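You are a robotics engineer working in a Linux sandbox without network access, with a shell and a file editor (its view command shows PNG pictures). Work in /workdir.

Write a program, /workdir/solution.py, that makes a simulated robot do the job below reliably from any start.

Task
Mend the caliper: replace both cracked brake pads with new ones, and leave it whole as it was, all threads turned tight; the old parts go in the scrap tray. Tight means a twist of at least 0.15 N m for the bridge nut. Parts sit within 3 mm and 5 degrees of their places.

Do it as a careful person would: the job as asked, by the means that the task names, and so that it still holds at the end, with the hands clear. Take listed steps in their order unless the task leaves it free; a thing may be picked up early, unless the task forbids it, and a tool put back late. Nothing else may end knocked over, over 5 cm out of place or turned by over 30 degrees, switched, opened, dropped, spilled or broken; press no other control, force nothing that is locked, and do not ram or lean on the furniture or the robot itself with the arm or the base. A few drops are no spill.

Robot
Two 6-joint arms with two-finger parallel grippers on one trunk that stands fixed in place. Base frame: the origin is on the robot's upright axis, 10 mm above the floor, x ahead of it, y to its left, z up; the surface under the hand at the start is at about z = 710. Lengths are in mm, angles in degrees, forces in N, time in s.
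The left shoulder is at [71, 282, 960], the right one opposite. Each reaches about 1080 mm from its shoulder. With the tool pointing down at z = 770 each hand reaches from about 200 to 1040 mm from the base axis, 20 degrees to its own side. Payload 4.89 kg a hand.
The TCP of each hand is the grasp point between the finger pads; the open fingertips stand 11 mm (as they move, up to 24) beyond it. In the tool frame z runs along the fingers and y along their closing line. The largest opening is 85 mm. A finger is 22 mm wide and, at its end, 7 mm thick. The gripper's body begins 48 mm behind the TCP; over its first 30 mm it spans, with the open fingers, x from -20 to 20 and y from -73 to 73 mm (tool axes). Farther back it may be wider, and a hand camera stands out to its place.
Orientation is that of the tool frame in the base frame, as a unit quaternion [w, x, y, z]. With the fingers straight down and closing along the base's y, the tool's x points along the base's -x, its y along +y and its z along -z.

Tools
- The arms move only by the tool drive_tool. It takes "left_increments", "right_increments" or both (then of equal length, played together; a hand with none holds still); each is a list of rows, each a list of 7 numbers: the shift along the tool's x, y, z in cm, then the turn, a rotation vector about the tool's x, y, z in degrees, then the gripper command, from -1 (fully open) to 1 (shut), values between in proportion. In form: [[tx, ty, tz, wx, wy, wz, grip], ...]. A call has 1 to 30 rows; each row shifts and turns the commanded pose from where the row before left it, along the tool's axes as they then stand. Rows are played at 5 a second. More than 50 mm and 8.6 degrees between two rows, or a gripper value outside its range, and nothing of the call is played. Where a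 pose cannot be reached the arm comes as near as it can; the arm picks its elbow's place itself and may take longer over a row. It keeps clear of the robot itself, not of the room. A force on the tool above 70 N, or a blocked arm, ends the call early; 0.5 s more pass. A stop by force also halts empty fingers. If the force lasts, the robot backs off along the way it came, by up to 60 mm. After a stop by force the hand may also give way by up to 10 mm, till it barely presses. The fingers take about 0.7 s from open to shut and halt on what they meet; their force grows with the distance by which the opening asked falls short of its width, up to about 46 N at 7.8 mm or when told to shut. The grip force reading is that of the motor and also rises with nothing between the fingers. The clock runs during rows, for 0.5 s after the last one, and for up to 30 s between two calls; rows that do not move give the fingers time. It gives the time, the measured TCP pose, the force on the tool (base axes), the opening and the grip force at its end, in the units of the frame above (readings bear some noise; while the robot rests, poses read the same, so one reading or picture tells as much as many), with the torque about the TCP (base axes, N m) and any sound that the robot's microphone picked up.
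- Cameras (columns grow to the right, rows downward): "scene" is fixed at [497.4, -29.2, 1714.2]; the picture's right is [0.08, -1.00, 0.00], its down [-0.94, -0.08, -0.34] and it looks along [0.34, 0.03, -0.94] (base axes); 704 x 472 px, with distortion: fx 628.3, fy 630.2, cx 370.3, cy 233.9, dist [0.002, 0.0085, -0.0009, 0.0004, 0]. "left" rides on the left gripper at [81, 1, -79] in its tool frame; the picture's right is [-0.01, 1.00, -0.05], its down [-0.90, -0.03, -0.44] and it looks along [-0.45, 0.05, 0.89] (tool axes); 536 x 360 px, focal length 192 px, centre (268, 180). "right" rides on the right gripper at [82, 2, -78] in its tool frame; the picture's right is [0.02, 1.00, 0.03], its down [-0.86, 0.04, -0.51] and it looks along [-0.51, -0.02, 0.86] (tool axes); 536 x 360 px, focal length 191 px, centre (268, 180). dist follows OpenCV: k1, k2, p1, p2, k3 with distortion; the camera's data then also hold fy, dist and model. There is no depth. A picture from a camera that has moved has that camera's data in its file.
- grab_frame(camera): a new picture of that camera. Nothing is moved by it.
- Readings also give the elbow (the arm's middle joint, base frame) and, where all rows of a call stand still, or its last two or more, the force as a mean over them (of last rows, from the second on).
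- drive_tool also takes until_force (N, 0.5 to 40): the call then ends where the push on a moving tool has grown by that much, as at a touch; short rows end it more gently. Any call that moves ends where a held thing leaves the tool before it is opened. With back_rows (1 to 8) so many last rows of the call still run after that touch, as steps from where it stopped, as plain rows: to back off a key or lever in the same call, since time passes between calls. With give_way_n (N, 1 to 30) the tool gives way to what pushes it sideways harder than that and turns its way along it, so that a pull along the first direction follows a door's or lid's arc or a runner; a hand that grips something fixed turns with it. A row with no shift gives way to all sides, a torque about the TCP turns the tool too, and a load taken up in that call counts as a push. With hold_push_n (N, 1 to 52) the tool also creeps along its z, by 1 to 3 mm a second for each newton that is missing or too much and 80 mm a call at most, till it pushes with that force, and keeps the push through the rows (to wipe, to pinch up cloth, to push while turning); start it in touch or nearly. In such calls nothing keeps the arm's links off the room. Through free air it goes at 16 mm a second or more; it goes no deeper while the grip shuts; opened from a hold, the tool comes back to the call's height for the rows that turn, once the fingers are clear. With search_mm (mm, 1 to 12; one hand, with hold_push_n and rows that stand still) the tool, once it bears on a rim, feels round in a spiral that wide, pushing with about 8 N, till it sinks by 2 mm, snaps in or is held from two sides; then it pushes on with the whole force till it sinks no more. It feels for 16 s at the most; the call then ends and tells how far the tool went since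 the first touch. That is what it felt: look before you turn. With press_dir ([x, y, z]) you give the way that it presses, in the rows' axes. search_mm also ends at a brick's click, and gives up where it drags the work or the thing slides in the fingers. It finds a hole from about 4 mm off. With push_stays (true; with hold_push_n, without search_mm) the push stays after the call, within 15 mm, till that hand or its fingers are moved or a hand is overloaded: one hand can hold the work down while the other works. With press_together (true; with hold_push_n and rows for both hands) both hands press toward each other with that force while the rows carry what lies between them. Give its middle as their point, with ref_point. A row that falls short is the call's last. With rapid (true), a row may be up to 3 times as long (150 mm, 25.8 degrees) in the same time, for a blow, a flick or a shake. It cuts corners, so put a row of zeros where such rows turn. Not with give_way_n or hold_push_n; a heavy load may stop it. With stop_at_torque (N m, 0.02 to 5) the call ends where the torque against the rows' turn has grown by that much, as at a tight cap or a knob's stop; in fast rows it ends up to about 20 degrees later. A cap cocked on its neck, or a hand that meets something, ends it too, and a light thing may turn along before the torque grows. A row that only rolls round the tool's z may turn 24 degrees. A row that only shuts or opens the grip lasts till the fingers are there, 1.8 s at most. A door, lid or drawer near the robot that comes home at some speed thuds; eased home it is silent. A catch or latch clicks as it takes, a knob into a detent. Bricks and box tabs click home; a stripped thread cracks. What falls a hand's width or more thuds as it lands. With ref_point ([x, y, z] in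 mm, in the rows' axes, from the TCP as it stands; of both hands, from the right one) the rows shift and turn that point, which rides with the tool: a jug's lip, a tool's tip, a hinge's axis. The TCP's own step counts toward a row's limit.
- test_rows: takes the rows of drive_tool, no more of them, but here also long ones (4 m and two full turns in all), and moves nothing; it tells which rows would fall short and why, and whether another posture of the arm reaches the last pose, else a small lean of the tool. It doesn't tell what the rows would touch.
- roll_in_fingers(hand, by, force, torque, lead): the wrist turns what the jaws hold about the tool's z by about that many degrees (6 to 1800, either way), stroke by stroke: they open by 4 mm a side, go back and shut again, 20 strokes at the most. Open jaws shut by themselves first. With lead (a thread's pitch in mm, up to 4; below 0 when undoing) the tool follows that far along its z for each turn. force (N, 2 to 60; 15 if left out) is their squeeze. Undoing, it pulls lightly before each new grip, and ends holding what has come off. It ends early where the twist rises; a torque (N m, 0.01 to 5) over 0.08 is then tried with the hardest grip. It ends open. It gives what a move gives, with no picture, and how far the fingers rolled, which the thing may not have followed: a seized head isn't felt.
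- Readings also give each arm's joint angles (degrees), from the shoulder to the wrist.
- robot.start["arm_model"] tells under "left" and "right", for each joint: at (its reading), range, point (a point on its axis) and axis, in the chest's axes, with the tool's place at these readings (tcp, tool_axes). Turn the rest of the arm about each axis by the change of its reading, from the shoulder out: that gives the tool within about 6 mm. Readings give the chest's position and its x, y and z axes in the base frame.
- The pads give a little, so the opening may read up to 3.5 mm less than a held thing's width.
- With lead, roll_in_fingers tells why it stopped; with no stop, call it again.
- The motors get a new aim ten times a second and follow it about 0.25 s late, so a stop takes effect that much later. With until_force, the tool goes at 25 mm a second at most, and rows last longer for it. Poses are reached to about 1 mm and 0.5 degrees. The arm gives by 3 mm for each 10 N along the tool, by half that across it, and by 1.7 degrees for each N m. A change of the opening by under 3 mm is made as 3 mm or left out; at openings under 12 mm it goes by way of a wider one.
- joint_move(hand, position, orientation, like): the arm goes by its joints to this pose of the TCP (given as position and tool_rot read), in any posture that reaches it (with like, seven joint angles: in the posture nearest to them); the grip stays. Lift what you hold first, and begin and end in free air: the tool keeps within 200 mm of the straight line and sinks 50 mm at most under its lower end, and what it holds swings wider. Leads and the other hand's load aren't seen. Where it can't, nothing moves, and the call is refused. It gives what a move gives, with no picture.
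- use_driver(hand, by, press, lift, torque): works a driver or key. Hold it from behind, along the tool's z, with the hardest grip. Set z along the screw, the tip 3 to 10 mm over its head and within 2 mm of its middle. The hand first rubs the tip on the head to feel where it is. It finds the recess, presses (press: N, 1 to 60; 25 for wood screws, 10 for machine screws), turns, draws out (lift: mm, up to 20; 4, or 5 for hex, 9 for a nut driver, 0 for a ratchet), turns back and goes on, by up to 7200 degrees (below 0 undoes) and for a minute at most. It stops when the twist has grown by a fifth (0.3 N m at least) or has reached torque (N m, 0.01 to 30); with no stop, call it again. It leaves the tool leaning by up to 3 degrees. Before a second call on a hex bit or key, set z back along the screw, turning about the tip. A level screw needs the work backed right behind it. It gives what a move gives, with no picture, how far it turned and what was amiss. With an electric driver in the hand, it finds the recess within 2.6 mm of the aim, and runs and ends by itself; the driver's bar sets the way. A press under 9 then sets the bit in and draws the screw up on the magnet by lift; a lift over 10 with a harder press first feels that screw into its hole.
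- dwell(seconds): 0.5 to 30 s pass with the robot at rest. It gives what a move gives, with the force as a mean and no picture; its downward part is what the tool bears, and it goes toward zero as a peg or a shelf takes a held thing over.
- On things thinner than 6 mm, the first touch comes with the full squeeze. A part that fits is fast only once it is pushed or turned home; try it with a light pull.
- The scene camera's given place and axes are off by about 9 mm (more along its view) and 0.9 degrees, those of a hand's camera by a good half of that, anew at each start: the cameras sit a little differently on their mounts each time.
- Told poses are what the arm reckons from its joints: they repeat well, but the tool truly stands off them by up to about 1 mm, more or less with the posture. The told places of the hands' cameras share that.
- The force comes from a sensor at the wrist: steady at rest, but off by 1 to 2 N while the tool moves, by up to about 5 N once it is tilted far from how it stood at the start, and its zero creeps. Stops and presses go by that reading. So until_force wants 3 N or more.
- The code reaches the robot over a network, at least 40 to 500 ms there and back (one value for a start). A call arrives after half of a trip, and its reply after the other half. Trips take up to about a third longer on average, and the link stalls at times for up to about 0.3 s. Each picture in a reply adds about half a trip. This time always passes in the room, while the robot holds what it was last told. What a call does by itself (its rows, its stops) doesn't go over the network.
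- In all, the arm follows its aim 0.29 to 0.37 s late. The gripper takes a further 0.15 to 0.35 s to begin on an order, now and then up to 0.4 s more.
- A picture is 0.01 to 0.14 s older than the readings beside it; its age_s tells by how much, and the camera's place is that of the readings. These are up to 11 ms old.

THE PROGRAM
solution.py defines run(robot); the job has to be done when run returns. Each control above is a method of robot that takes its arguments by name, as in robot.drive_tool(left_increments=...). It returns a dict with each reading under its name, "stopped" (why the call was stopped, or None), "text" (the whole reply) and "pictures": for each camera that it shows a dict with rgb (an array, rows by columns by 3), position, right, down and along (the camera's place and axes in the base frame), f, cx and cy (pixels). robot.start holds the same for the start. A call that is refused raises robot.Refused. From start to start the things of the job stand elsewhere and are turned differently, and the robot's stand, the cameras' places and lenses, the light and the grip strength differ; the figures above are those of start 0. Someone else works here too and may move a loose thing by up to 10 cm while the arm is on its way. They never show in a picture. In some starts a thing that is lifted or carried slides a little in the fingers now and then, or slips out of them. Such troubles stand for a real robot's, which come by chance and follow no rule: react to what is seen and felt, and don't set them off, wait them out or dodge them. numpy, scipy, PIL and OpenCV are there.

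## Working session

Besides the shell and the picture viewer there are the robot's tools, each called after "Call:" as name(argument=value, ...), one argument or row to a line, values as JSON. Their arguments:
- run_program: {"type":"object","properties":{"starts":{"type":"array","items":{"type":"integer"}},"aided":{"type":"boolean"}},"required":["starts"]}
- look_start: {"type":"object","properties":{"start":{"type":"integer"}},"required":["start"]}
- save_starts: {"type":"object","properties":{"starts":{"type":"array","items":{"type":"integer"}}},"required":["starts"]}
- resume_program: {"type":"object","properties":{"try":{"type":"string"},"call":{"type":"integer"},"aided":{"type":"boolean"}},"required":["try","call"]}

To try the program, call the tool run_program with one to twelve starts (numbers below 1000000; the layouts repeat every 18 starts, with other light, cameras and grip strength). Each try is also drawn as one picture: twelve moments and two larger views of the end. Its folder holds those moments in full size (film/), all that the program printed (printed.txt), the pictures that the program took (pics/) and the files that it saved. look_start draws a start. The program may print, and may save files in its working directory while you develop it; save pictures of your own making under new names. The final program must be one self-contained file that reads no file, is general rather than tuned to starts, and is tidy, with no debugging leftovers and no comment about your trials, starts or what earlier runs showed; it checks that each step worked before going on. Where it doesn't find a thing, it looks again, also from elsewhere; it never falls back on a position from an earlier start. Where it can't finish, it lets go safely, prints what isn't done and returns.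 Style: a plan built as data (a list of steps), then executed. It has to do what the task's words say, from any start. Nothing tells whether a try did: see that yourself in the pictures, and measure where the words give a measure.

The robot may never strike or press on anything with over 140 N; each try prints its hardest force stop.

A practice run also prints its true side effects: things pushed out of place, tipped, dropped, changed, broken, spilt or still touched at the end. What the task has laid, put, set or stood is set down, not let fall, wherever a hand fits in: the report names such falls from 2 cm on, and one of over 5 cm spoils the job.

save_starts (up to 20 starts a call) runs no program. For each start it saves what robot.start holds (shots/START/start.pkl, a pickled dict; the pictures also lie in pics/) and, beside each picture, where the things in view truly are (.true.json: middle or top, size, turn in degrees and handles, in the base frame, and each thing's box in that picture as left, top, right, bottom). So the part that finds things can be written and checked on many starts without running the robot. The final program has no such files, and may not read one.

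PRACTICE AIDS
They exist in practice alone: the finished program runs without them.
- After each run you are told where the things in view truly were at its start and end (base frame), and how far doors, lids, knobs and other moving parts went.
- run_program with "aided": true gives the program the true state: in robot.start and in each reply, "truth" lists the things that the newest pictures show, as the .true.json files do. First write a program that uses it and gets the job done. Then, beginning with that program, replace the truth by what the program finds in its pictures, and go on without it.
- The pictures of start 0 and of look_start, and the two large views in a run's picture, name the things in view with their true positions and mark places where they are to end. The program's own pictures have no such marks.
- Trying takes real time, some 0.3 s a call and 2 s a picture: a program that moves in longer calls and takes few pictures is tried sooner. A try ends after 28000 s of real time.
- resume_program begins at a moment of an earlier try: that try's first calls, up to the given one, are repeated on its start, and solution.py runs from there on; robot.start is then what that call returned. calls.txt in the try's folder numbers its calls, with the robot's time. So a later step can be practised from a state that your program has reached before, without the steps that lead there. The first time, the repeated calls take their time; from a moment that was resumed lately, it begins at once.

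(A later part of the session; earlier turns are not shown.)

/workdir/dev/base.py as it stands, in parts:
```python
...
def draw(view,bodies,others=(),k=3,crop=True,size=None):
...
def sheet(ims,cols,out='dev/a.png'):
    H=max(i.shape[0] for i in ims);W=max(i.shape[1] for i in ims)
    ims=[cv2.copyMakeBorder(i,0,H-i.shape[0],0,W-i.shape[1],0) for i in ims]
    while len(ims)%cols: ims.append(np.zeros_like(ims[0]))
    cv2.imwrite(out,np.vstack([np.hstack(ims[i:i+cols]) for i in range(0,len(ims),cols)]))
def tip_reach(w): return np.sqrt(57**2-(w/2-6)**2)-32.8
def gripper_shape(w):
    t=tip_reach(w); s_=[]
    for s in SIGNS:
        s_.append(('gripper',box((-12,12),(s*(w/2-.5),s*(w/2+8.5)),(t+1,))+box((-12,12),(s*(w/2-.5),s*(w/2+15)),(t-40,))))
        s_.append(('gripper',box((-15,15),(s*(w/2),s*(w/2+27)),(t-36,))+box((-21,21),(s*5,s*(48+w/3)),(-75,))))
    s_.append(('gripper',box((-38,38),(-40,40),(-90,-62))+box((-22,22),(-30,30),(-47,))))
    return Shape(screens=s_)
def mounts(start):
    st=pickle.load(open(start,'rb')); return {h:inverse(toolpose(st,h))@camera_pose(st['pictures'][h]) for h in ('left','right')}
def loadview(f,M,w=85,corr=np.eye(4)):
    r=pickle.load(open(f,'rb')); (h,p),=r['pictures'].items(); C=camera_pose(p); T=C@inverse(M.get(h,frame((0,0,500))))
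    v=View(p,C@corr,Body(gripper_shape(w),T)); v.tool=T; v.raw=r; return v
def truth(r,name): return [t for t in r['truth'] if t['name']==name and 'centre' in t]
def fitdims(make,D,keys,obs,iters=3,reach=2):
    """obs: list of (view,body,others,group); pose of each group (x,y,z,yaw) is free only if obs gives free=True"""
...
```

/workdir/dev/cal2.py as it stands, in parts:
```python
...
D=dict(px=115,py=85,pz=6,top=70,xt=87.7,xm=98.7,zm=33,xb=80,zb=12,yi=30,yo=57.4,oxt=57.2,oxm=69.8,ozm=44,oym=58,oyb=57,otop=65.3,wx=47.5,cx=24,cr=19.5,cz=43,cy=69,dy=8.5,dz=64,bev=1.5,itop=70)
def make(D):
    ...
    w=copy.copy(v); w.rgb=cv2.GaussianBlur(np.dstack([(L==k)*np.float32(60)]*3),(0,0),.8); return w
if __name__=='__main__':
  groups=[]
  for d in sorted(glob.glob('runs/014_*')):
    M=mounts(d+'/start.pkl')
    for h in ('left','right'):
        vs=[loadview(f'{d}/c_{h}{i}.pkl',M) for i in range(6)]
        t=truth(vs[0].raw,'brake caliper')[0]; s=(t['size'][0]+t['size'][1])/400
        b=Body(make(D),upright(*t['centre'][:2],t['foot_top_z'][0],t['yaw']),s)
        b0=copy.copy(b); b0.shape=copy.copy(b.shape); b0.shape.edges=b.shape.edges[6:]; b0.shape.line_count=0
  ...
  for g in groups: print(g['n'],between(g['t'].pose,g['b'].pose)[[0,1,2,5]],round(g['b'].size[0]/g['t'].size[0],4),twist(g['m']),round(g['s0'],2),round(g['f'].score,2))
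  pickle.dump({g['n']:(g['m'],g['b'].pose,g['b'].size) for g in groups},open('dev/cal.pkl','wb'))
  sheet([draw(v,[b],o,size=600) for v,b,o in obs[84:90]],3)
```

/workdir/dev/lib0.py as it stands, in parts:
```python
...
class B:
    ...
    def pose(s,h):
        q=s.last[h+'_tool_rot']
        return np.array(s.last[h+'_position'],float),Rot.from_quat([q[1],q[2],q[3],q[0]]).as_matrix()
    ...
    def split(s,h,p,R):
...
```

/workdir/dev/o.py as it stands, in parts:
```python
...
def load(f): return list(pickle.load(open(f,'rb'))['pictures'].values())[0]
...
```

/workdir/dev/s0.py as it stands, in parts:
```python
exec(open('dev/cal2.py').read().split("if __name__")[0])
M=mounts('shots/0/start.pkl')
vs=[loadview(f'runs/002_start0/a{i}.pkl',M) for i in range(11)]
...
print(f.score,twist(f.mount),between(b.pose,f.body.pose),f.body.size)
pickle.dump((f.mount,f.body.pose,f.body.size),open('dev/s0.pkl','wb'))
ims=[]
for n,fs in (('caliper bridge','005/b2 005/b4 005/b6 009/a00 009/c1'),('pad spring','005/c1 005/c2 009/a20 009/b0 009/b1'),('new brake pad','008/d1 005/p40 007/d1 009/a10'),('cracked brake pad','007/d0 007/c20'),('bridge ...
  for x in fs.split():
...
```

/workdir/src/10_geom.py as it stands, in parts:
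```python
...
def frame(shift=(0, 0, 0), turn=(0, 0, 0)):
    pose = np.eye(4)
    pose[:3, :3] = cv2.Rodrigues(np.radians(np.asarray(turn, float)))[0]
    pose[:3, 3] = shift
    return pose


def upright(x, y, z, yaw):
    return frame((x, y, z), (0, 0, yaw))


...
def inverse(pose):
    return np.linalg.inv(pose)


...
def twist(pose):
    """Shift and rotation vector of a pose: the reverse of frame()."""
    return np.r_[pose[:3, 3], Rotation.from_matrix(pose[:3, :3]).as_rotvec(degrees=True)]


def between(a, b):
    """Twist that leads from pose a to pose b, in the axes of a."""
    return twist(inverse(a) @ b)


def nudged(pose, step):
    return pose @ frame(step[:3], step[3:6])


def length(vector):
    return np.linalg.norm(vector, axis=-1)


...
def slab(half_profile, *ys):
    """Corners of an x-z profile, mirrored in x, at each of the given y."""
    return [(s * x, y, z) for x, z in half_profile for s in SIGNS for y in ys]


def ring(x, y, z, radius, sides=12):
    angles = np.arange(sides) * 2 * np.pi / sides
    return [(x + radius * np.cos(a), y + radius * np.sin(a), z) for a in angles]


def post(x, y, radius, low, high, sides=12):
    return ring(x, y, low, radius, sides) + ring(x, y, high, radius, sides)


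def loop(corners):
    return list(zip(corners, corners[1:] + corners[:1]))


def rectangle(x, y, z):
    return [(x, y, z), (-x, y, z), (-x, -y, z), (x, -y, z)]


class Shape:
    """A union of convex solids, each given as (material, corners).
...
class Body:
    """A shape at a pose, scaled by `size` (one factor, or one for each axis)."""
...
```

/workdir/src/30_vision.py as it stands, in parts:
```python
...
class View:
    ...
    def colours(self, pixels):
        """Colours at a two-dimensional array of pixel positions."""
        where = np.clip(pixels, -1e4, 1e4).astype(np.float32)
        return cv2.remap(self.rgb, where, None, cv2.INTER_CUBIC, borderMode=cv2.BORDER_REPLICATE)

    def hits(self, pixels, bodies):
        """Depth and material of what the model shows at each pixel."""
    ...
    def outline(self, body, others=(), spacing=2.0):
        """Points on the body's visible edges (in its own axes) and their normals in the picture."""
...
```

View /workdir/dev/a.png

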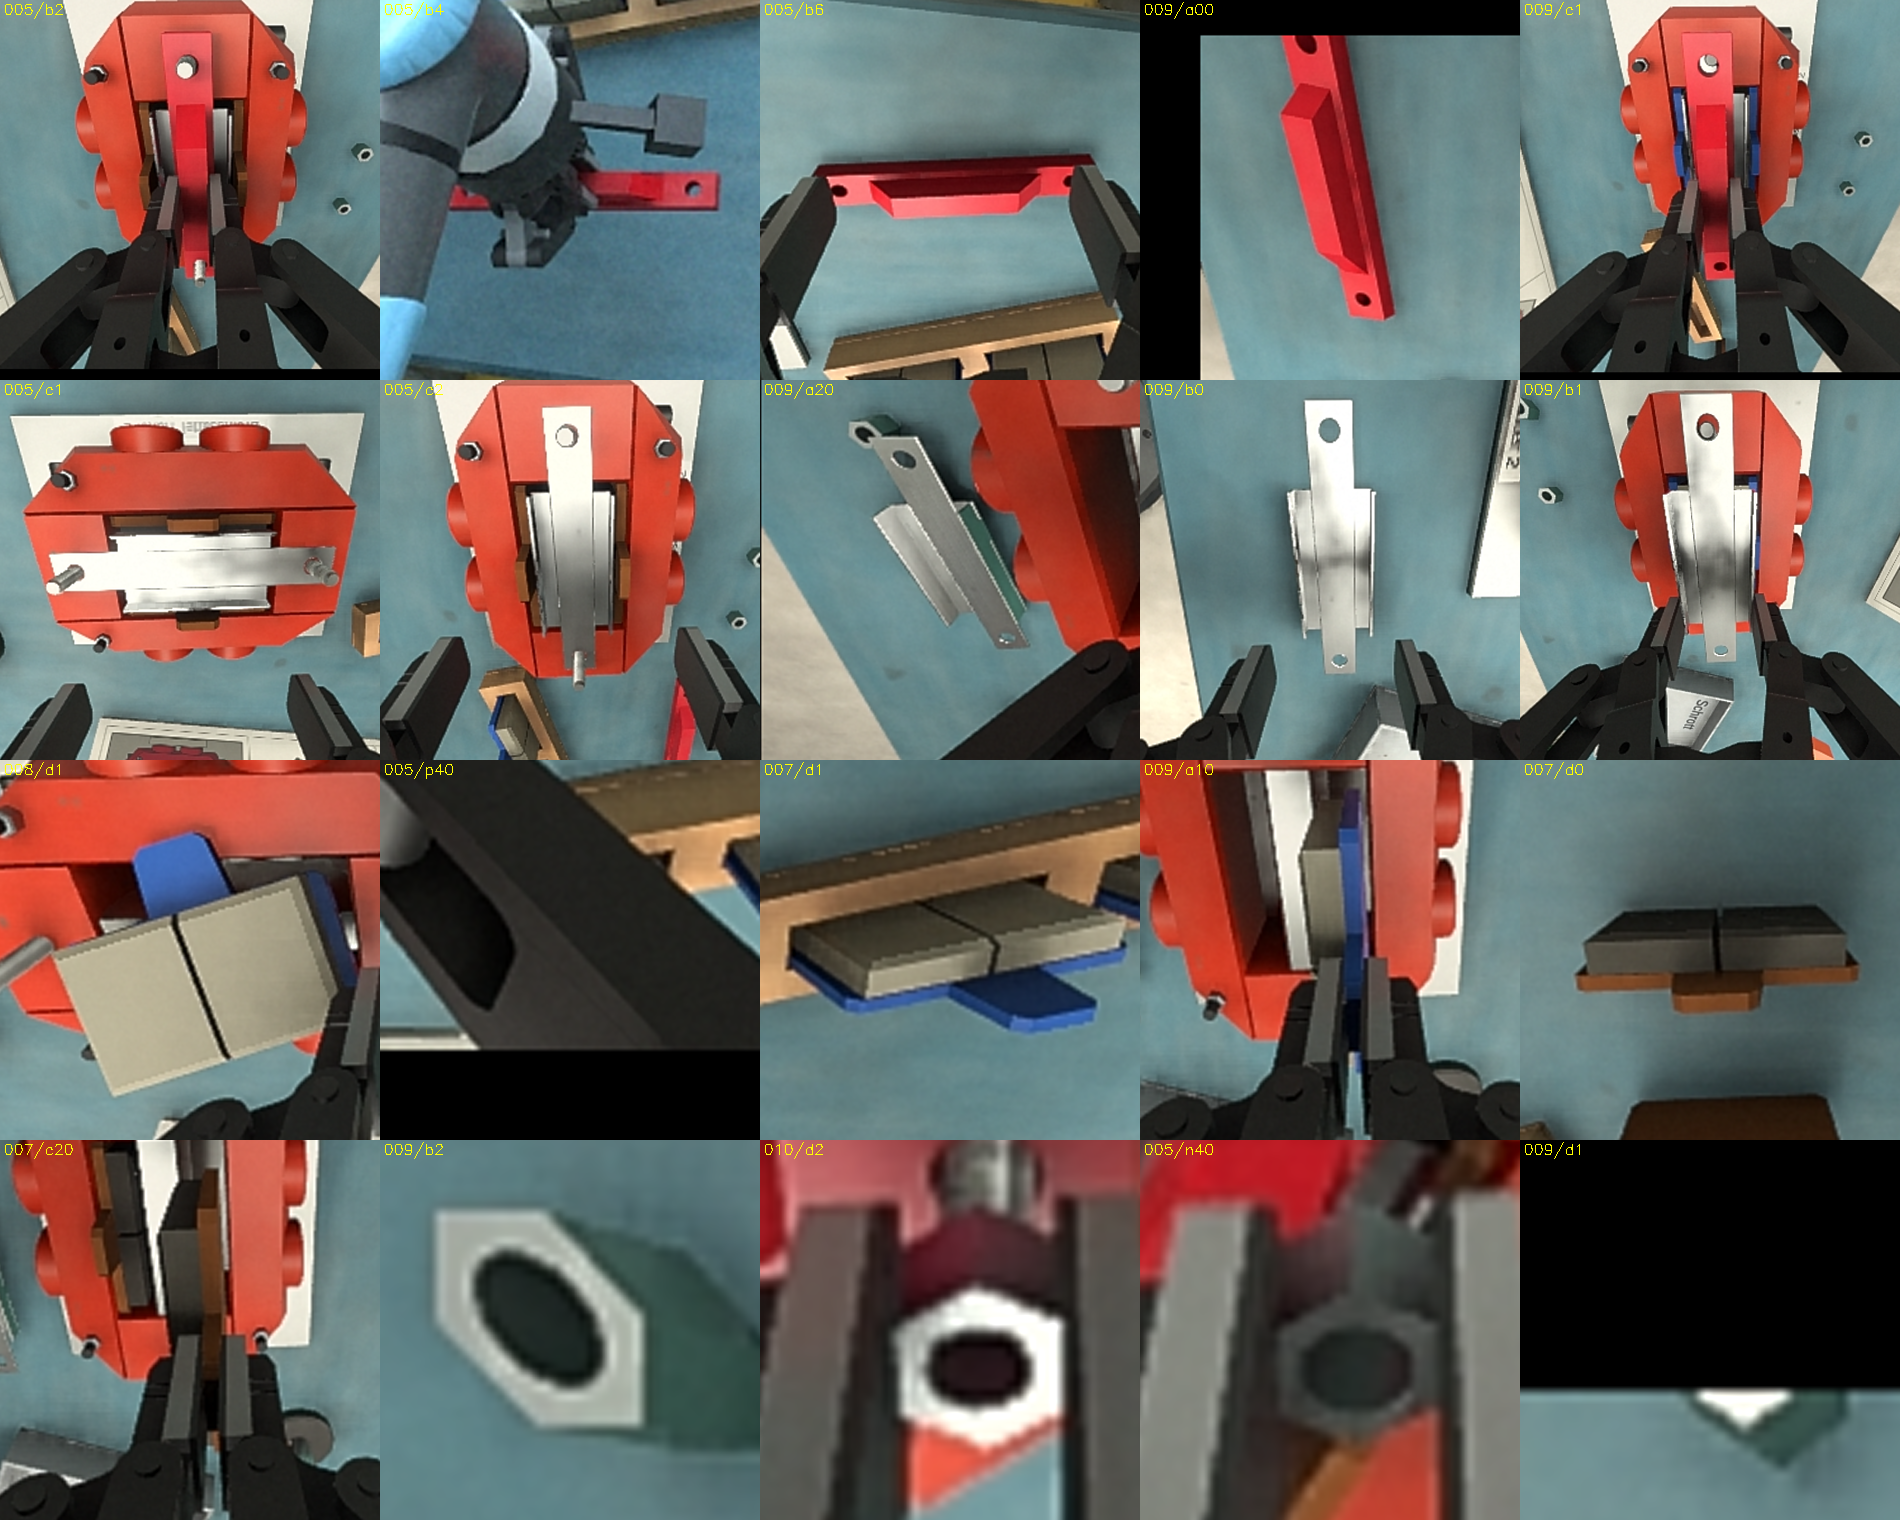

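```bash
cd /workdir && cat > dev/parts.py <<'E'
exec(open('dev/cal2.py').read().split("if __name__")[0])
D.update({'py': 84.68, 'pz': 6.15, 'xt': 87.69, 'xm': 96.08, 'zm': 36.84, 'yo': 57.87, 'oxt': 57.56, 'oxm': 72.08, 'ozm': 46.32, 'oym': 56.26, 'otop': 63.73, 'wx': 47.62, 'cx': 24.1, 'cr': 19.5, 'cz': 41.94, 'cy': 69.54, 'itop': 72.31})
class A:
    def __init__(s,d): s.__dict__=d
def oval(x,z,a,b): return [(x+a*u,b*v,z) for u,v,_ in ring(0,0,0,1,16)]
def m_bridge(d):
    d=A(d); return Shape([('bar',box((-d.l,d.l),(-d.w,d.w),(0,d.h))),('bar',slab([(d.a0,d.h),(d.a1,d.top)],-d.aw,d.aw))],
      [e for s in SIGNS for e in loop(ring(s*d.hx,0,d.h,d.hr,16))]+loop(rectangle(d.a1,d.aw,d.top)))
def m_spring(d):
    d=A(d); return Shape([('steel',box((-d.l,d.l),(-d.w,d.w),(d.z0,d.h))),('steel',box((-d.cl,d.cl),(-d.cw,d.cw),(0,1)))]+[('steel',box((-d.cl,d.cl),(s*d.cw,s*(d.cw-1)),(0,))+box((-d.cl,d.cl),(s*d.tw,s*(d.tw-1)),(d.top,))) for s in SIGNS],
      [e for s in SIGNS for e in loop(oval(s*d.hx,d.h,d.ha,d.hb))])
def m_nut(d):
    d=A(d); return Shape([('nut',post(0,0,d.r,0,d.h,6))],loop(ring(0,0,d.h,d.r,6))+loop(ring(0,0,d.h,d.hr)))
def m_pad(d):
    d=A(d); return Shape([('back',slab([(d.l-d.c,0),(d.l,d.c),(d.l,d.h-d.c),(d.l-d.c,d.h)],-d.t,d.t)),('back',slab([(d.tw,d.h),(d.tw,d.top-d.tc),(d.tw-d.tc,d.top)],-d.t,d.t)),('lining',box((-d.ll,d.ll),(-d.t,-d.lt),(d.l0,d.l1)))])
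def m_rack(d):
    d=A(d); return Shape([('wood',box((-d.l,d.l),(s*d.sw,s*d.w),(0,d.h))) for s in SIGNS]+[('wood',box(x,(-d.w,d.w),(0,d.h))) for x in ((-d.l,-d.s1),(-d.s0,d.s0),(d.s1,d.l))]+[('wood',box((-d.l,d.l),(-d.w,d.w),(0,6)))])
def m_stud(d):
    d=A(d); return Shape([('stud',post(s*d.x,0,d.r,70,d.top-d.c)+ring(s*d.x,0,d.top,d.rt)) for s in SIGNS],[e for s in SIGNS for e in loop(ring(s*d.x,0,d.top,d.rt))])
P={'caliper bridge':(m_bridge,dict(l=82.5,w=11,h=12,a0=46,a1=36,top=28,aw=7,hx=68,hr=5)),
 'pad spring':(m_spring,dict(l=80,w=9,z0=.3,h=1.5,cl=42,cw=21,tw=21,top=12,hx=68,ha=5.5,hb=4.8)),
 'bridge nut':(m_nut,dict(r=7.5,h=11,hr=4.3)),
 'pad':(m_pad,dict(l=45,c=3,h=52,t=2.6,tw=13,top=74,tc=3,ll=41,lt=14.4,l0=2,l1=50)),
 'pad rack':(m_rack,dict(l=115,w=22,h=24,sw=10,s0=9,s1=103))}
key=lambda n:'pad' if 'brake pad' in n else n
def body(t,s):
    k=key(t['name']); T=upright(*t['centre'][:2],t['foot_top_z'][0],t['yaw'])
    if k=='pad': T=T@frame((0,5.9*s,0))
    if k=='bridge nut': T=T@frame(turn=(0,0,30))
    return Body(SH[k],T,s)
SH={k:m(d) for k,(m,d) in P.items()}; SH['brake caliper']=make(D)
if __name__=='__main__':
  M=mounts('shots/0/start.pkl'); corr,cp,cs=pickle.load(open('dev/s0.pkl','rb')); s=cs[0]; print(s); views=[]
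  GS={w:gripper_shape(w) for w in (5,12,20,26,39,52,85)}; grid=np.mgrid[0:536:4,190:360:4].reshape(2,-1).T.astype(float); masks={}
  for f in sorted(glob.glob('runs/00[2579]_start0/*.pkl')+glob.glob('runs/010_start0/*.pkl')):
    v=loadview(f,M,corr=corr)
    if 'left' not in v.raw['pictures']: continue
    for w in GS:
        if w not in masks: v.screens=[Body(GS[w],v.tool)]; masks[w]=v.hits(grid,[])[1]=='gripper'
    dark=v.colours(grid[None])[0].max(1)<60; w=max(GS,key=lambda w:(masks[w]==dark).mean()); v.screens=[Body(GS[w],v.tool)]; v.n=f[5:8]+f[15:-4]; v.s=s; views.append(v)
  cal=pickle.load(open('dev/cal.pkl','rb'))
  for d in sorted(glob.glob('runs/014_*'))[:6]:
    c=cal[d[-2:]+'left']
    for n in ['p0','p1']+['c_left%d'%i for i in range(6)]:
        v=loadview(f'{d}/{n}.pkl',mounts(d+'/start.pkl'),corr=c[0]); v.n=d[-2:]+n; v.s=c[2][0]; views.append(v)
  ims=[]
  for k,(m,d) in P.items():
    G={}
    for v in views:
        T=[t for t in v.raw['truth'] if 'centre' in t and key(t['name']) in SH and t['tilt']<2]
        for t in T:
            if key(t['name'])==k and length(v.pose[:3,3]-t['centre'])<(200 if 'nut' in k else 330):
                g=G.setdefault((*t['centre'],t['yaw']),dict(b=body(t,v.s),vs=[],o=[body(u,v.s) for u in T if u is not t and length(np.subtract(u['centre'],t['centre']))<120])); g['vs'].append(v)
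    G=[g for g in G.values() if k in('pad','pad rack') or g['b'].size[0]==s]
    for it in range(4):
        obs=[]
        for g in G:
            g['b'].shape=m(d); f=Fit(g['b'],g['vs'][:8],(1,1,.7,.4,.4,1),g['o'],(3,2,1.5)); g['f']=f
            if f.score>.5: obs+=[(v,f.body,g['o']) for v in g['vs'][:8]]
        fitdims(m,d,[x for x in d if x not in('z0','sw','s0','s1')],obs,2,3 if it<2 else 1.5) if it==3 else __import__('contextlib').redirect_stdout(None).__enter__() or (fitdims(m,d,[x for x in d if x not in('z0','sw','s0','s1')],obs,2,3 if it<2 else 1.5),setattr(sys,'stdout',sys.__stdout__))
    print(k,len(obs),np.array([g['f'].score for g in G])); SH[k]=m(d)
    obs.sort(key=lambda o:-len(o[0].outline(o[1],o[2])[0]))
    ims+=[draw(v,[b],o,k=6 if 'nut' in k else 3,size=380) for v,b,o in obs[:10:2]]
  sheet(ims[:20],5)
E
time python dev/parts.py
```

```text
0.934223428513763
{'l': 82.96, 'w': 10.56, 'h': 11.9, 'a0': 51.7, 'a1': 37.07, 'top': 27.49, 'aw': 7.13, 'hx': 67.15, 'hr': 4.43} med 0.327
caliper bridge 23 [0.82 0.23 0.39 0.23 0.57 0.34 0.68]
{'l': 79.82, 'w': 8.7, 'h': -0.22, 'cl': 41.71, 'cw': 21.35, 'tw': 21.47, 'top': 10.65, 'hx': 68.22, 'ha': 4.99, 'hb': 3.41} med 0.338
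pad spring 9 [0.61 0.36 0.33 0.58 0.42 0.48]
{'r': 7.47, 'h': 11.65, 'hr': 4.18} med 0.331
bridge nut 5 [0.   0.38 0.49 0.74 0.51 0.43 0.   0.47 0.59 0.65 0.12]
{'l': 44.7, 'c': 2.94, 'h': 51.68, 't': 2.58, 'tw': 12.27, 'top': 74.54, 'tc': 3.54, 'll': 40.28, 'lt': 14.3, 'l0': 3.76, 'l1': 49.61} med 0.272
pad 145 [0.42 0.29 0.59 0.43 0.39 0.31 0.33 0.3  0.27 0.39 0.19 0.28 0.35 0.4  0.9  0.93 0.97 0.95 0.81 0.87 0.69 0.95 0.87 0.91 0.88 0.95 0.88 0.94 0.82 0.77 0.78 0.85 0.91 0.89 0.82 0.77 0.85 0.75]
{'l': 115.04, 'w': 22.08, 'h': 24.12} med 0.198
pad rack 30 [0.65 0.99 0.98 0.99 0.99 1.   0.94]
real	0m24.853s
user	0m32.978s
sys	0m0.276s
```

View /workdir/dev/a.png

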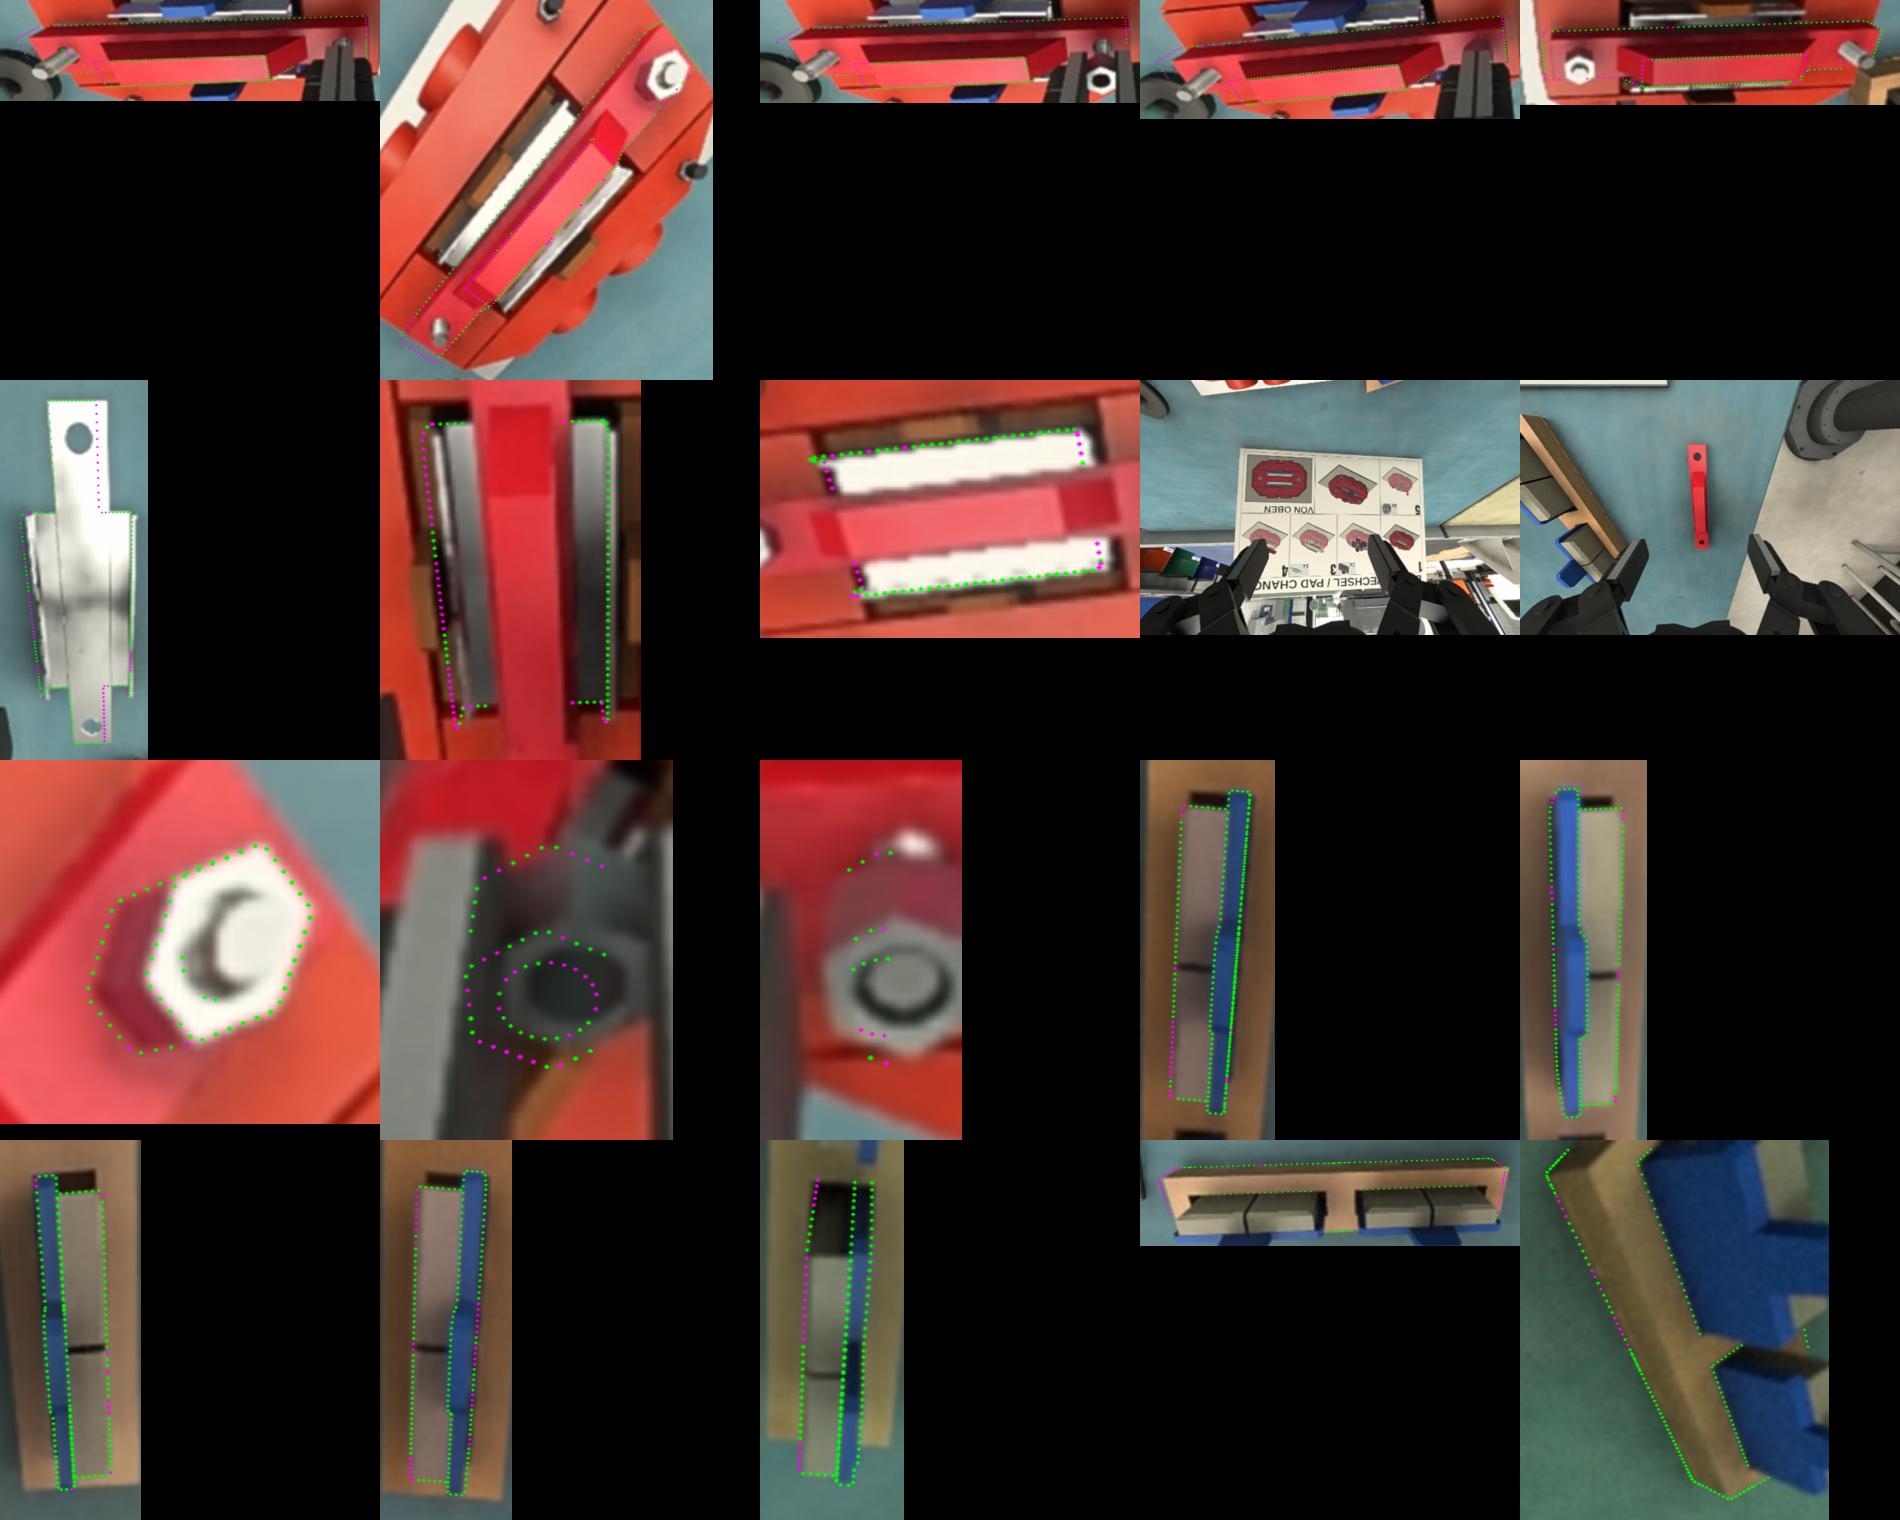

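```bash
cd /workdir && cat > dev/s0.py <<'E'
exec(open('dev/parts.py').read().split("if __name__=='__main__':\n  M=")[0])
M=mounts('shots/0/start.pkl')
vs=[loadview('runs/%s_start0/%s.pkl'%tuple(x.split('/')),M,w) for x,w in (('005/c0',85),('005/c1',85),('005/c2',85),('005/c3',85),('007/d1',85),('007/d2',85),('007/d3',85),('007/d4',85),('009/a30',20),('009/b3',52),('009/c3',26),('009/a20',5),('009/c2',12))]
t=truth(vs[0].raw,'brake caliper')[0]; s=(t['size'][0]+t['size'][1])/400
b=Body(make(D),upright(*t['centre'][:2],t['foot_top_z'][0],t['yaw']),s)
f=Fit(b,vs,(9,9,9,0,0,3,.03),[Body(cover,b.pose,s)],(16,14,12,10,8,6,4,3,2,2,1.5),(4,4,4,1,1,1))
print(f.score,twist(f.mount),between(b.pose,f.body.pose),f.body.size, f.state[15:].reshape(-1,6).std(0))
pickle.dump((f.mount,f.body.pose,f.body.size),open('dev/s0.pkl','wb'))
E
python dev/s0.py; sed -i 's/00\[2579\]/00[579]/' dev/parts.py; python dev/parts.py
```

```text
0.9263536539189701 [ 4.53  1.32  1.14  0.04 -0.4   0.16] [-0.4   0.5   2.46  0.    0.    0.09] [0.93 0.93 0.93] [0.07 0.12 0.11 0.02 0.01 0.  ]
0.9276990455106269
{'l': 81.69, 'w': 10.73, 'h': 12.65, 'a0': 49.74, 'a1': 34.1, 'top': 28.73, 'aw': 7.16, 'hx': 68.05, 'hr': 4.84} med 0.22
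caliper bridge 27 [0.88 0.92 0.93 0.95 0.95 0.96 0.92]
{'l': 79.95, 'w': 10.78, 'h': 1.66, 'cl': 41.89, 'cw': 20.69, 'tw': 20.89, 'top': 13.28, 'hx': 68.2, 'ha': 5.16, 'hb': 5.06} med 0.223
pad spring 20 [0.83 0.95 0.98 0.9  0.97 0.73]
{'r': 7.7, 'h': 11.26, 'hr': 4.24} med 0.168
bridge nut 14 [0.97 0.97 0.95 0.93 0.89 0.   0.98 0.47 0.97 0.6 ]
{'l': 44.81, 'c': 3.07, 'h': 51.86, 't': 2.57, 'tw': 12.3, 'top': 74.8, 'tc': 3.55, 'll': 40.2, 'lt': 14.09, 'l0': 1.81, 'l1': 50.54} med 0.266
pad 195 [0.84 0.73 0.93 0.91 0.89 0.88 0.85 0.91 0.91 0.93 0.92 0.83 0.86 0.86 0.91 0.95 0.93 0.95 0.82 0.87 0.77 0.95 0.88 0.91 0.89 0.93 0.88 0.93 0.73 0.76 0.78 0.84 0.92 0.81 0.81 0.75 0.87 0.74]
{'l': 115.01, 'w': 22.02, 'h': 24.55} med 0.189
pad rack 30 [0.82 0.99 0.98 0.99 0.99 0.99 0.93]
```

```bash
cd /workdir && cat > dev/fing.py <<'E'
exec(open('dev/parts.py').read().split("if __name__=='__main__':\n  M=")[0])
def m_f(d):
    d=A(d); w=85;t=tip_reach(w); scr=[]
    for s in SIGNS:
        scr.append(('gripper',box((-8,8),(s*(d.i+2),s*(d.i+13)),(t-19,))+box((-8,8),(s*(d.i+2),s*(d.i+16)),(t-40,))))
        scr.append(('gripper',box((-15,15),(s*(w/2),s*(w/2+27)),(t-36,))+box((-21,21),(s*5,s*(48+w/3)),(-75,))))
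    return Shape([('gripper',box((-d.x,d.x),(s*d.i,s*d.o),(d.t,d.b))) for s in SIGNS],(),scr)
d=dict(x=11,i=42.6,o=50,t=11,b=-26)
cal=pickle.load(open('dev/cal.pkl','rb')); G=[]
for dd in sorted(glob.glob('runs/014_*')):
  for h in ('left','right'):
    c=cal[dd[-2:]+h]; vs=[loadview(f'{dd}/c_{h}{i}.pkl',mounts(dd+'/start.pkl'),corr=c[0]) for i in range(6)]
    for v in vs: v.pose=inverse(v.tool)@v.pose; v.screens=[]
    G.append(dict(n=dd[-2:]+h,vs=vs,w=np.mean([v.raw['read'][h+'_width'] for v in vs]),z=c[1][2,3]-truth(vs[0].raw,'brake caliper')[0]['foot_top_z'][0]))
for it in range(3):
    obs=[]
    for g in G:
        g['f']=f=Fit(Body(m_f(d),np.eye(4)),g['vs'],(2,2,2,0,0,0),(),(4,3,2,1.5)); obs+=[(v,f.body,[]) for v in g['vs']]
    fitdims(m_f,d,['x','i','o'],obs,2,2)
R=np.array([[*g['f'].state[:3],g['f'].score,g['w'],g['z']] for g in G]); print(R,R.mean(0),R.std(0))
sheet([draw(v,[b],o,k=4,size=900) for v,b,o in obs[::25]],2)
E
python dev/fing.py
```

```text
{'x': 10.82, 'i': 42.59, 'o': 49.34} med 0.215
{'x': 10.74, 'i': 42.59, 'o': 49.34} med 0.122
{'x': 10.73, 'i': 42.59, 'o': 49.35} med 0.125
[[-0.51 -0.21  0.58  0.84 85.2   0.82]
 [ 0.18 -0.21 -1.29  0.85 85.2   1.94]
 [-0.33  0.18  0.34  0.84 85.1   1.32]
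 [-0.81 -0.12 -0.06  0.85 85.1   1.35]
 [-0.49  0.   -0.12  0.82 85.2   0.77]
 [-0.63 -0.01 -1.49  0.87 85.2   0.82]
 [-0.73  0.18  0.31  0.87 85.1   0.27]
 [-0.66  0.04  1.12  0.85 85.1  -0.01]
 [-0.29  0.01  0.32  0.83 85.3   1.48]
 [ 0.17 -0.26 -0.07  0.81 85.3   0.31]
 [ 0.26  0.04 -0.99  0.81 85.    0.02]
 [-0.63  0.07  0.49  0.86 85.    1.25]
 [-0.38 -0.02  0.25  0.84 85.1   0.75]
 [-0.27  0.23 -0.57  0.85 85.1   0.88]
 [ 0.25 -0.48  0.26  0.85 85.1  -0.5 ]
 [-0.26  0.11  0.23  0.87 85.1   0.12]
 [-0.41  0.6  -0.83  0.87 85.1   1.51]
 [-0.96 -0.32  0.57  0.87 85.1  -0.48]
 [-0.35 -0.1  -0.12  0.87 85.1   0.72]
 [ 0.04  0.19 -0.87  0.84 85.1   0.08]
 [-0.3   0.52  0.89  0.86 85.1   0.1 ]
 [-0.94 -0.   -1.08  0.88 85.1   2.64]
 [-0.34 -0.01 -0.09  0.82 85.1   0.84]
 [-0.99 -0.17 -0.22  0.85 85.1   0.58]] [-0.39  0.01 -0.1   0.85 85.12  0.73] [0.37 0.24 0.68 0.02 0.07 0.74]
```

View /workdir/dev/a.png

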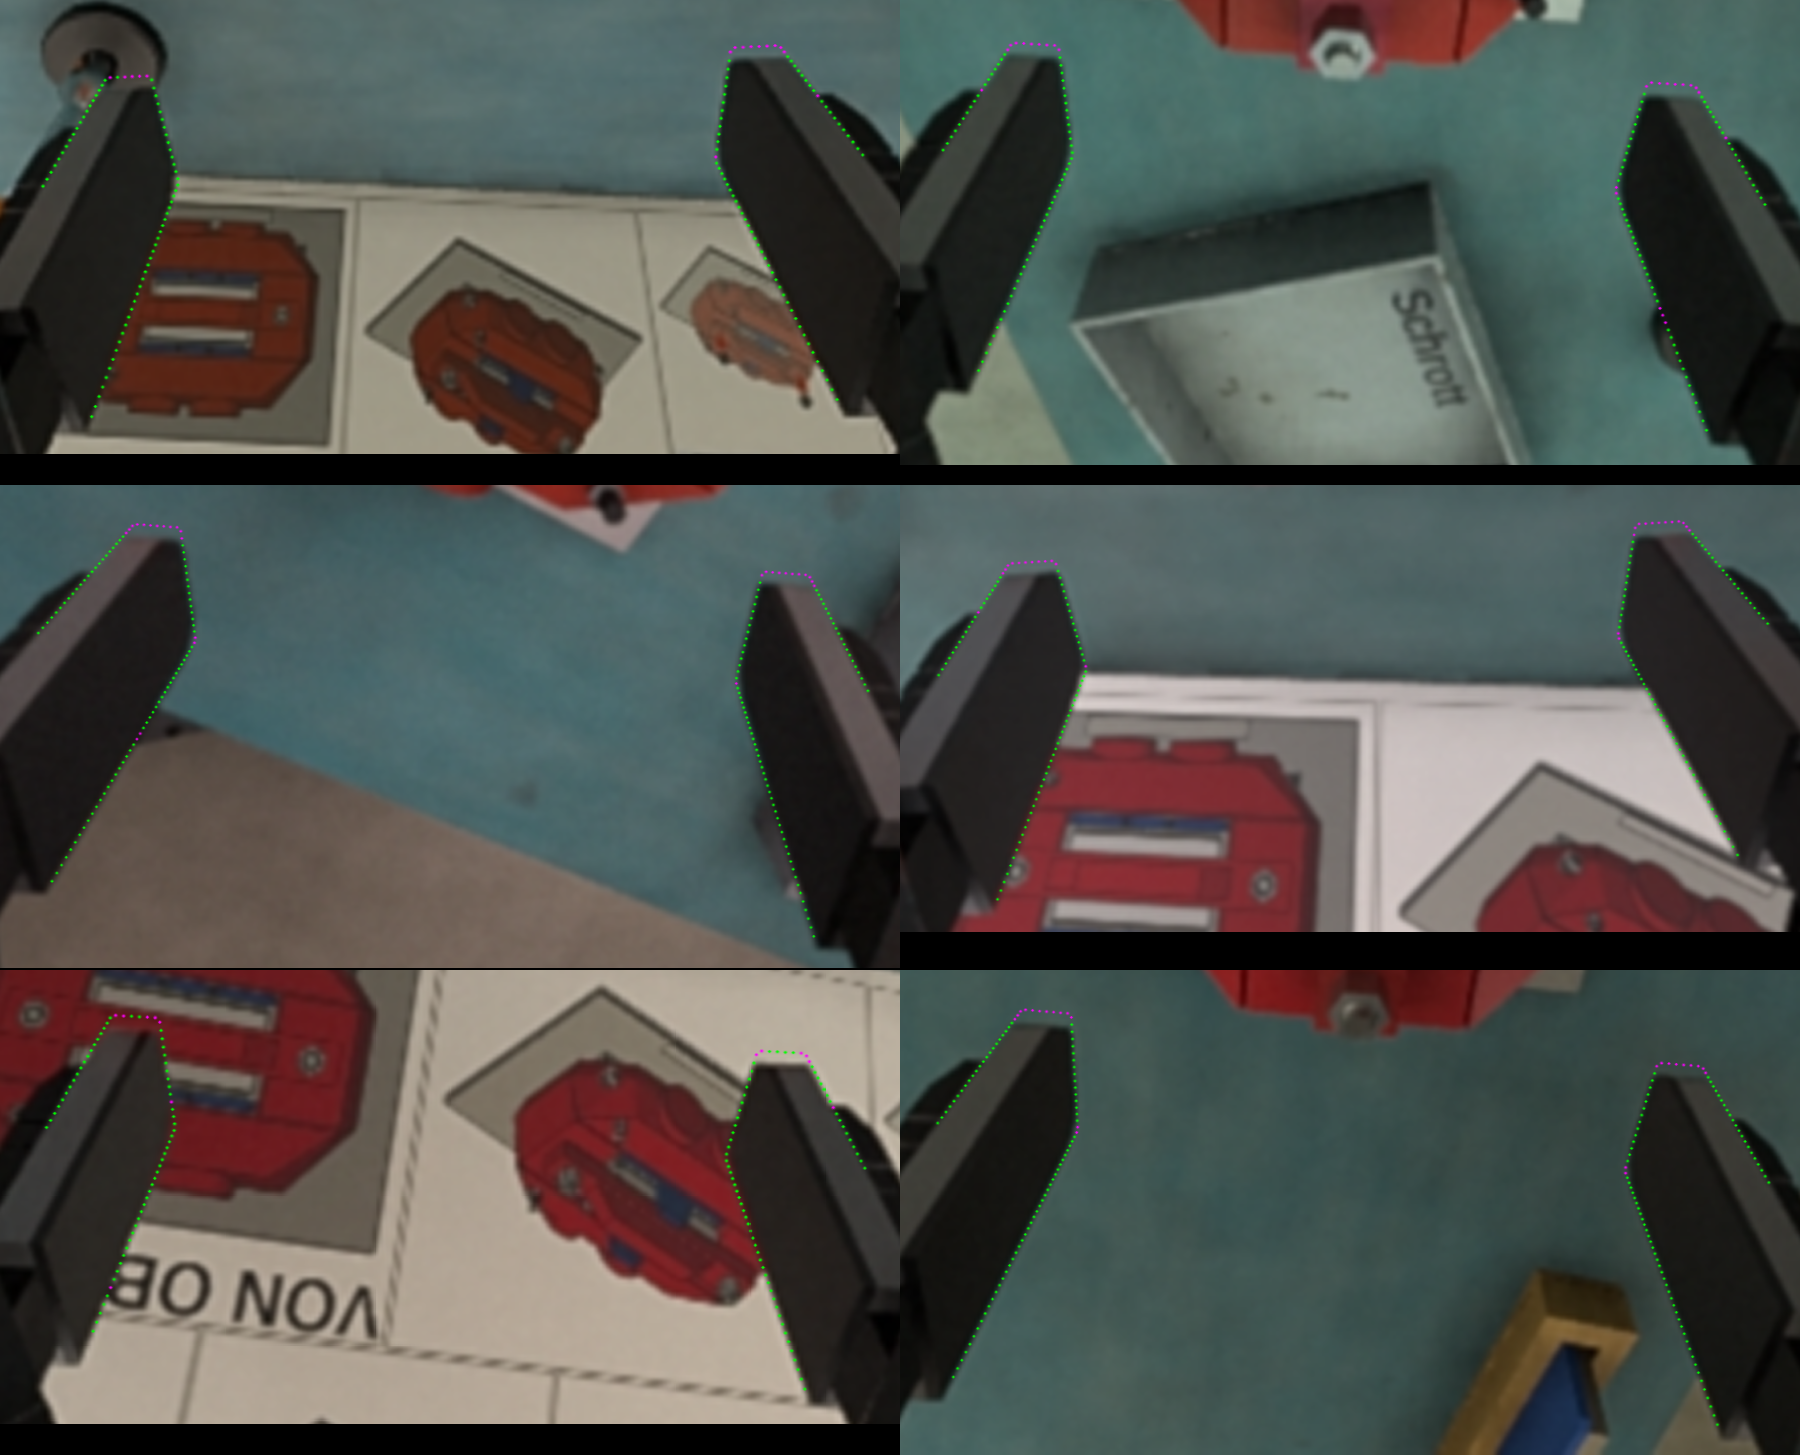

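```bash
cd /workdir && sed -i "s/d=dict(x=11,i=42.6,o=50,t=11,b=-26)/d=dict(x=10.8,i=42.6,o=49.4,t=8,b=-26)/; s/print(R,R.mean/print(R.mean/" dev/fing.py && python dev/fing.py | tail -2 && cat > dev/cal3.py <<'E'
exec(open('dev/parts.py').read().split("if __name__=='__main__':\n  M=")[0])
cal=pickle.load(open('dev/cal.pkl','rb')); groups=[]
D.update(ozm=34,oym=58,oyb=58,zb=6,oxm=72,xb=88)
for dd in sorted(glob.glob('runs/014_*'))[::2]:
  for h in ('left','right'):
    c=cal[dd[-2:]+h]; vs=[loadview(f'{dd}/{n}.pkl',mounts(dd+'/start.pkl'),corr=c[0]) for n in [f'c_{h}{i}' for i in range(6)]+(['p0'] if h=='left' else ['t'])]
    groups.append(dict(vs=vs,b=Body(make(D),c[1],c[2])))
M=mounts('shots/0/start.pkl'); corr,cp,cs=pickle.load(open('dev/s0.pkl','rb'))
L=lambda l:[loadview('runs/%s_start0/%s.pkl'%tuple(x.split('/')),M,w,corr) for x,w in l]
vs=L((('007/d1',85),('007/d2',85),('007/d3',85),('007/d4',85),('009/a30',20),('009/a20',5),('009/a21',5),('007/b0',85),('009/b0',52),('009/c2',12)))
groups.append(dict(vs=vs,b=Body(make(D),cp,cs)))
for it in range(5):
    obs=[]
    for g in groups:
        o=[Body(cover,g['b'].pose,g['b'].size)]
        f=Fit(g['b'],g['vs'],(9,9,9,0,0,3,.03),o,(2,1.5),(4,4,4,1,1,1)); g['b']=f.body; g['f']=f
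        for i,v in enumerate(g['vs']):
            v2=copy.copy(v); v2.pose=nudged(v.pose,f.state[9:15]+f.state[15+6*i:21+6*i]); obs.append((v2,g['b'],o)); v.pose=v.pose@f.mount
    fitdims(make,D,'py pz top xt xm zm yo oxt oxm ozm oym oyb otop wx cx cr cz cy itop'.split(),obs,2,4 if it<2 else 2)
print(np.array([g['f'].score for g in groups]))
d=dict(x=68,r=4,top=98,c=.8,rt=3.3); b=groups[-1]['b']
fitdims(m_stud,d,['x','r','top','rt'],[(v,Body(m_stud(d),b.pose,b.size),[]) for v in vs[:8]],5,3)
for k,z,x,vv in (('caliper bridge',72,0,groups[:-1]),('bridge nut',84.5,68,groups[:-1]),('bridge nut',84.5,-68,groups[:-1]),('pad spring',70,0,groups[:-1]),('pad',18,0,groups[:-1])):
    R=[]
    for g in vv:
        b=g['b']; mk=lambda k,x,z:Body(SH[k],b.pose@frame(np.array((x,26.3*(k=='pad'),z))*b.size,(0,0,30*('nut' in k))),b.size)
        P['caliper bridge'][1].update({'l': 82, 'w': 10.8, 'h': 12.3, 'a0': 50, 'a1': 34, 'top': 28.3, 'aw': 7.1}); P['bridge nut'][1].update(r=7.65,h=11); SH.update({k:m(d) for k,(m,d) in P.items()})
        f=Fit(mk(k,x,z),g['vs'],(1,1,2,0,0,1),[b]+[mk(*a) for a in (('caliper bridge',0,72),('pad spring',0,70)) if a[0]!=k],(3,2,1.5,1.5)); R.append([*f.state[[0,1,2,5]],f.score])
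    print(k,np.mean(R,0),np.std(R,0))
E
python dev/cal3.py | tail -9; python - <<'E'
import json,glob
for i in range(18):
    T={}
    for f in glob.glob(f'/workdir/shots/{i}/pics/*.true.json'):
        j=json.load(open(f)); j=j['things'] if isinstance(j,dict) else j
        for t in j: T[t['name']+('t' if 'top' in t else '')]=t
    g=lambda n,k:T.get(n,{}).get(k)
    print(i,'cal',g('brake caliper','centre')[:2],g('brake caliper','yaw'),g('brake caliper','size')[0],'tray',g('scrap tray','centre')[:2],g('scrap tray','size'),g('scrap trayt','size'),g('scrap tray','yaw'),'rack',g('pad rack','centre')[:2],g('pad rack','yaw'))
E
```

```text
{'x': 9.65, 'i': 42.11, 'o': 50.22} med 0.174
[-0.53  0.01  1.64  0.94 85.12  0.73] [0.36 0.24 0.69 0.03 0.07 0.74]
{'py': 84.69, 'pz': 6.14, 'top': 68.82, 'xt': 88.27, 'xm': 96.25, 'zm': 36.36, 'yo': 58.08, 'oxt': 57.9, 'oxm': 71.18, 'ozm': 44.66, 'oym': 57.72, 'oyb': 56.17, 'otop': 63.15, 'wx': 47.89, 'cx': 24.13, 'cr': 19.54, 'cz': 41.69, 'cy': 69.66, 'itop': 71.68} med 0.202
{'py': 84.7, 'pz': 6.13, 'top': 68.74, 'xt': 88.32, 'xm': 96.3, 'zm': 36.21, 'yo': 58.09, 'oxt': 57.91, 'oxm': 71.29, 'ozm': 44.81, 'oym': 57.58, 'oyb': 55.24, 'otop': 63.13, 'wx': 47.91, 'cx': 24.14, 'cr': 19.55, 'cz': 41.62, 'cy': 69.69, 'itop': 71.64} med 0.2
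[0.95 0.91 0.92 0.94 0.88 0.93 0.93 0.91 0.93 0.93 0.93 0.91 0.93]
{'x': 68.1, 'r': 3.78, 'top': 97.03, 'rt': 3.13} med 0.441
caliper bridge [-0.   -0.04 -1.13 -0.01  0.81] [0.09 0.07 0.14 0.04 0.05]
bridge nut [-0.09 -0.   -1.1   0.05  0.94] [0.13 0.1  0.25 0.14 0.01]
bridge nut [ 0.1  -0.09 -1.03 -0.04  0.93] [0.14 0.12 0.22 0.06 0.02]
pad spring [ 0.04  0.    0.34 -0.02  0.83] [0.1  0.1  0.61 0.06 0.07]
pad [-0.06 -0.02 -1.22 -0.03  0.86] [0.2  0.16 0.41 0.06 0.05]
0 cal [823.0, 26.0] -85.0 214.0 tray [749.0, -273.0] [192.0, 152.0, 33.0] [183.0, 142.0] -109.0 rack [854.0, 270.0] -74.0
1 cal [818.0, 73.0] -88.0 218.0 tray [783.0, -253.0] [204.0, 149.0, 33.0] [193.0, 139.0] -97.0 rack [770.0, 391.0] -111.0
2 cal [804.0, -60.0] -90.0 222.0 tray [742.0, -376.0] [199.0, 148.0, 36.0] [189.0, 139.0] -98.0 rack [805.0, 185.0] -89.0
3 cal [688.0, 133.0] -91.0 218.0 tray [690.0, -175.0] [194.0, 146.0, 36.0] [184.0, 136.0] -70.0 rack [600.0, 430.0] -52.0
4 cal [767.0, 74.0] -76.0 216.0 tray [720.0, -258.0] [187.0, 152.0, 35.0] [178.0, 142.0] -88.0 rack [793.0, 339.0] -114.0
5 cal [814.0, -173.0] -97.0 222.0 tray [700.0, -485.0] [192.0, 144.0, 34.0] [182.0, 135.0] -86.0 rack [791.0, 140.0] -122.0
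6 cal [671.0, 197.0] -71.0 221.0 tray [666.0, -142.0] [191.0, 144.0, 36.0] [182.0, 134.0] -80.0 rack [569.0, 433.0] -110.0Traceback (most recent call last):
  File "<stdin>", line 8, in <module>
TypeError: 'NoneType' object is not subscriptable
```

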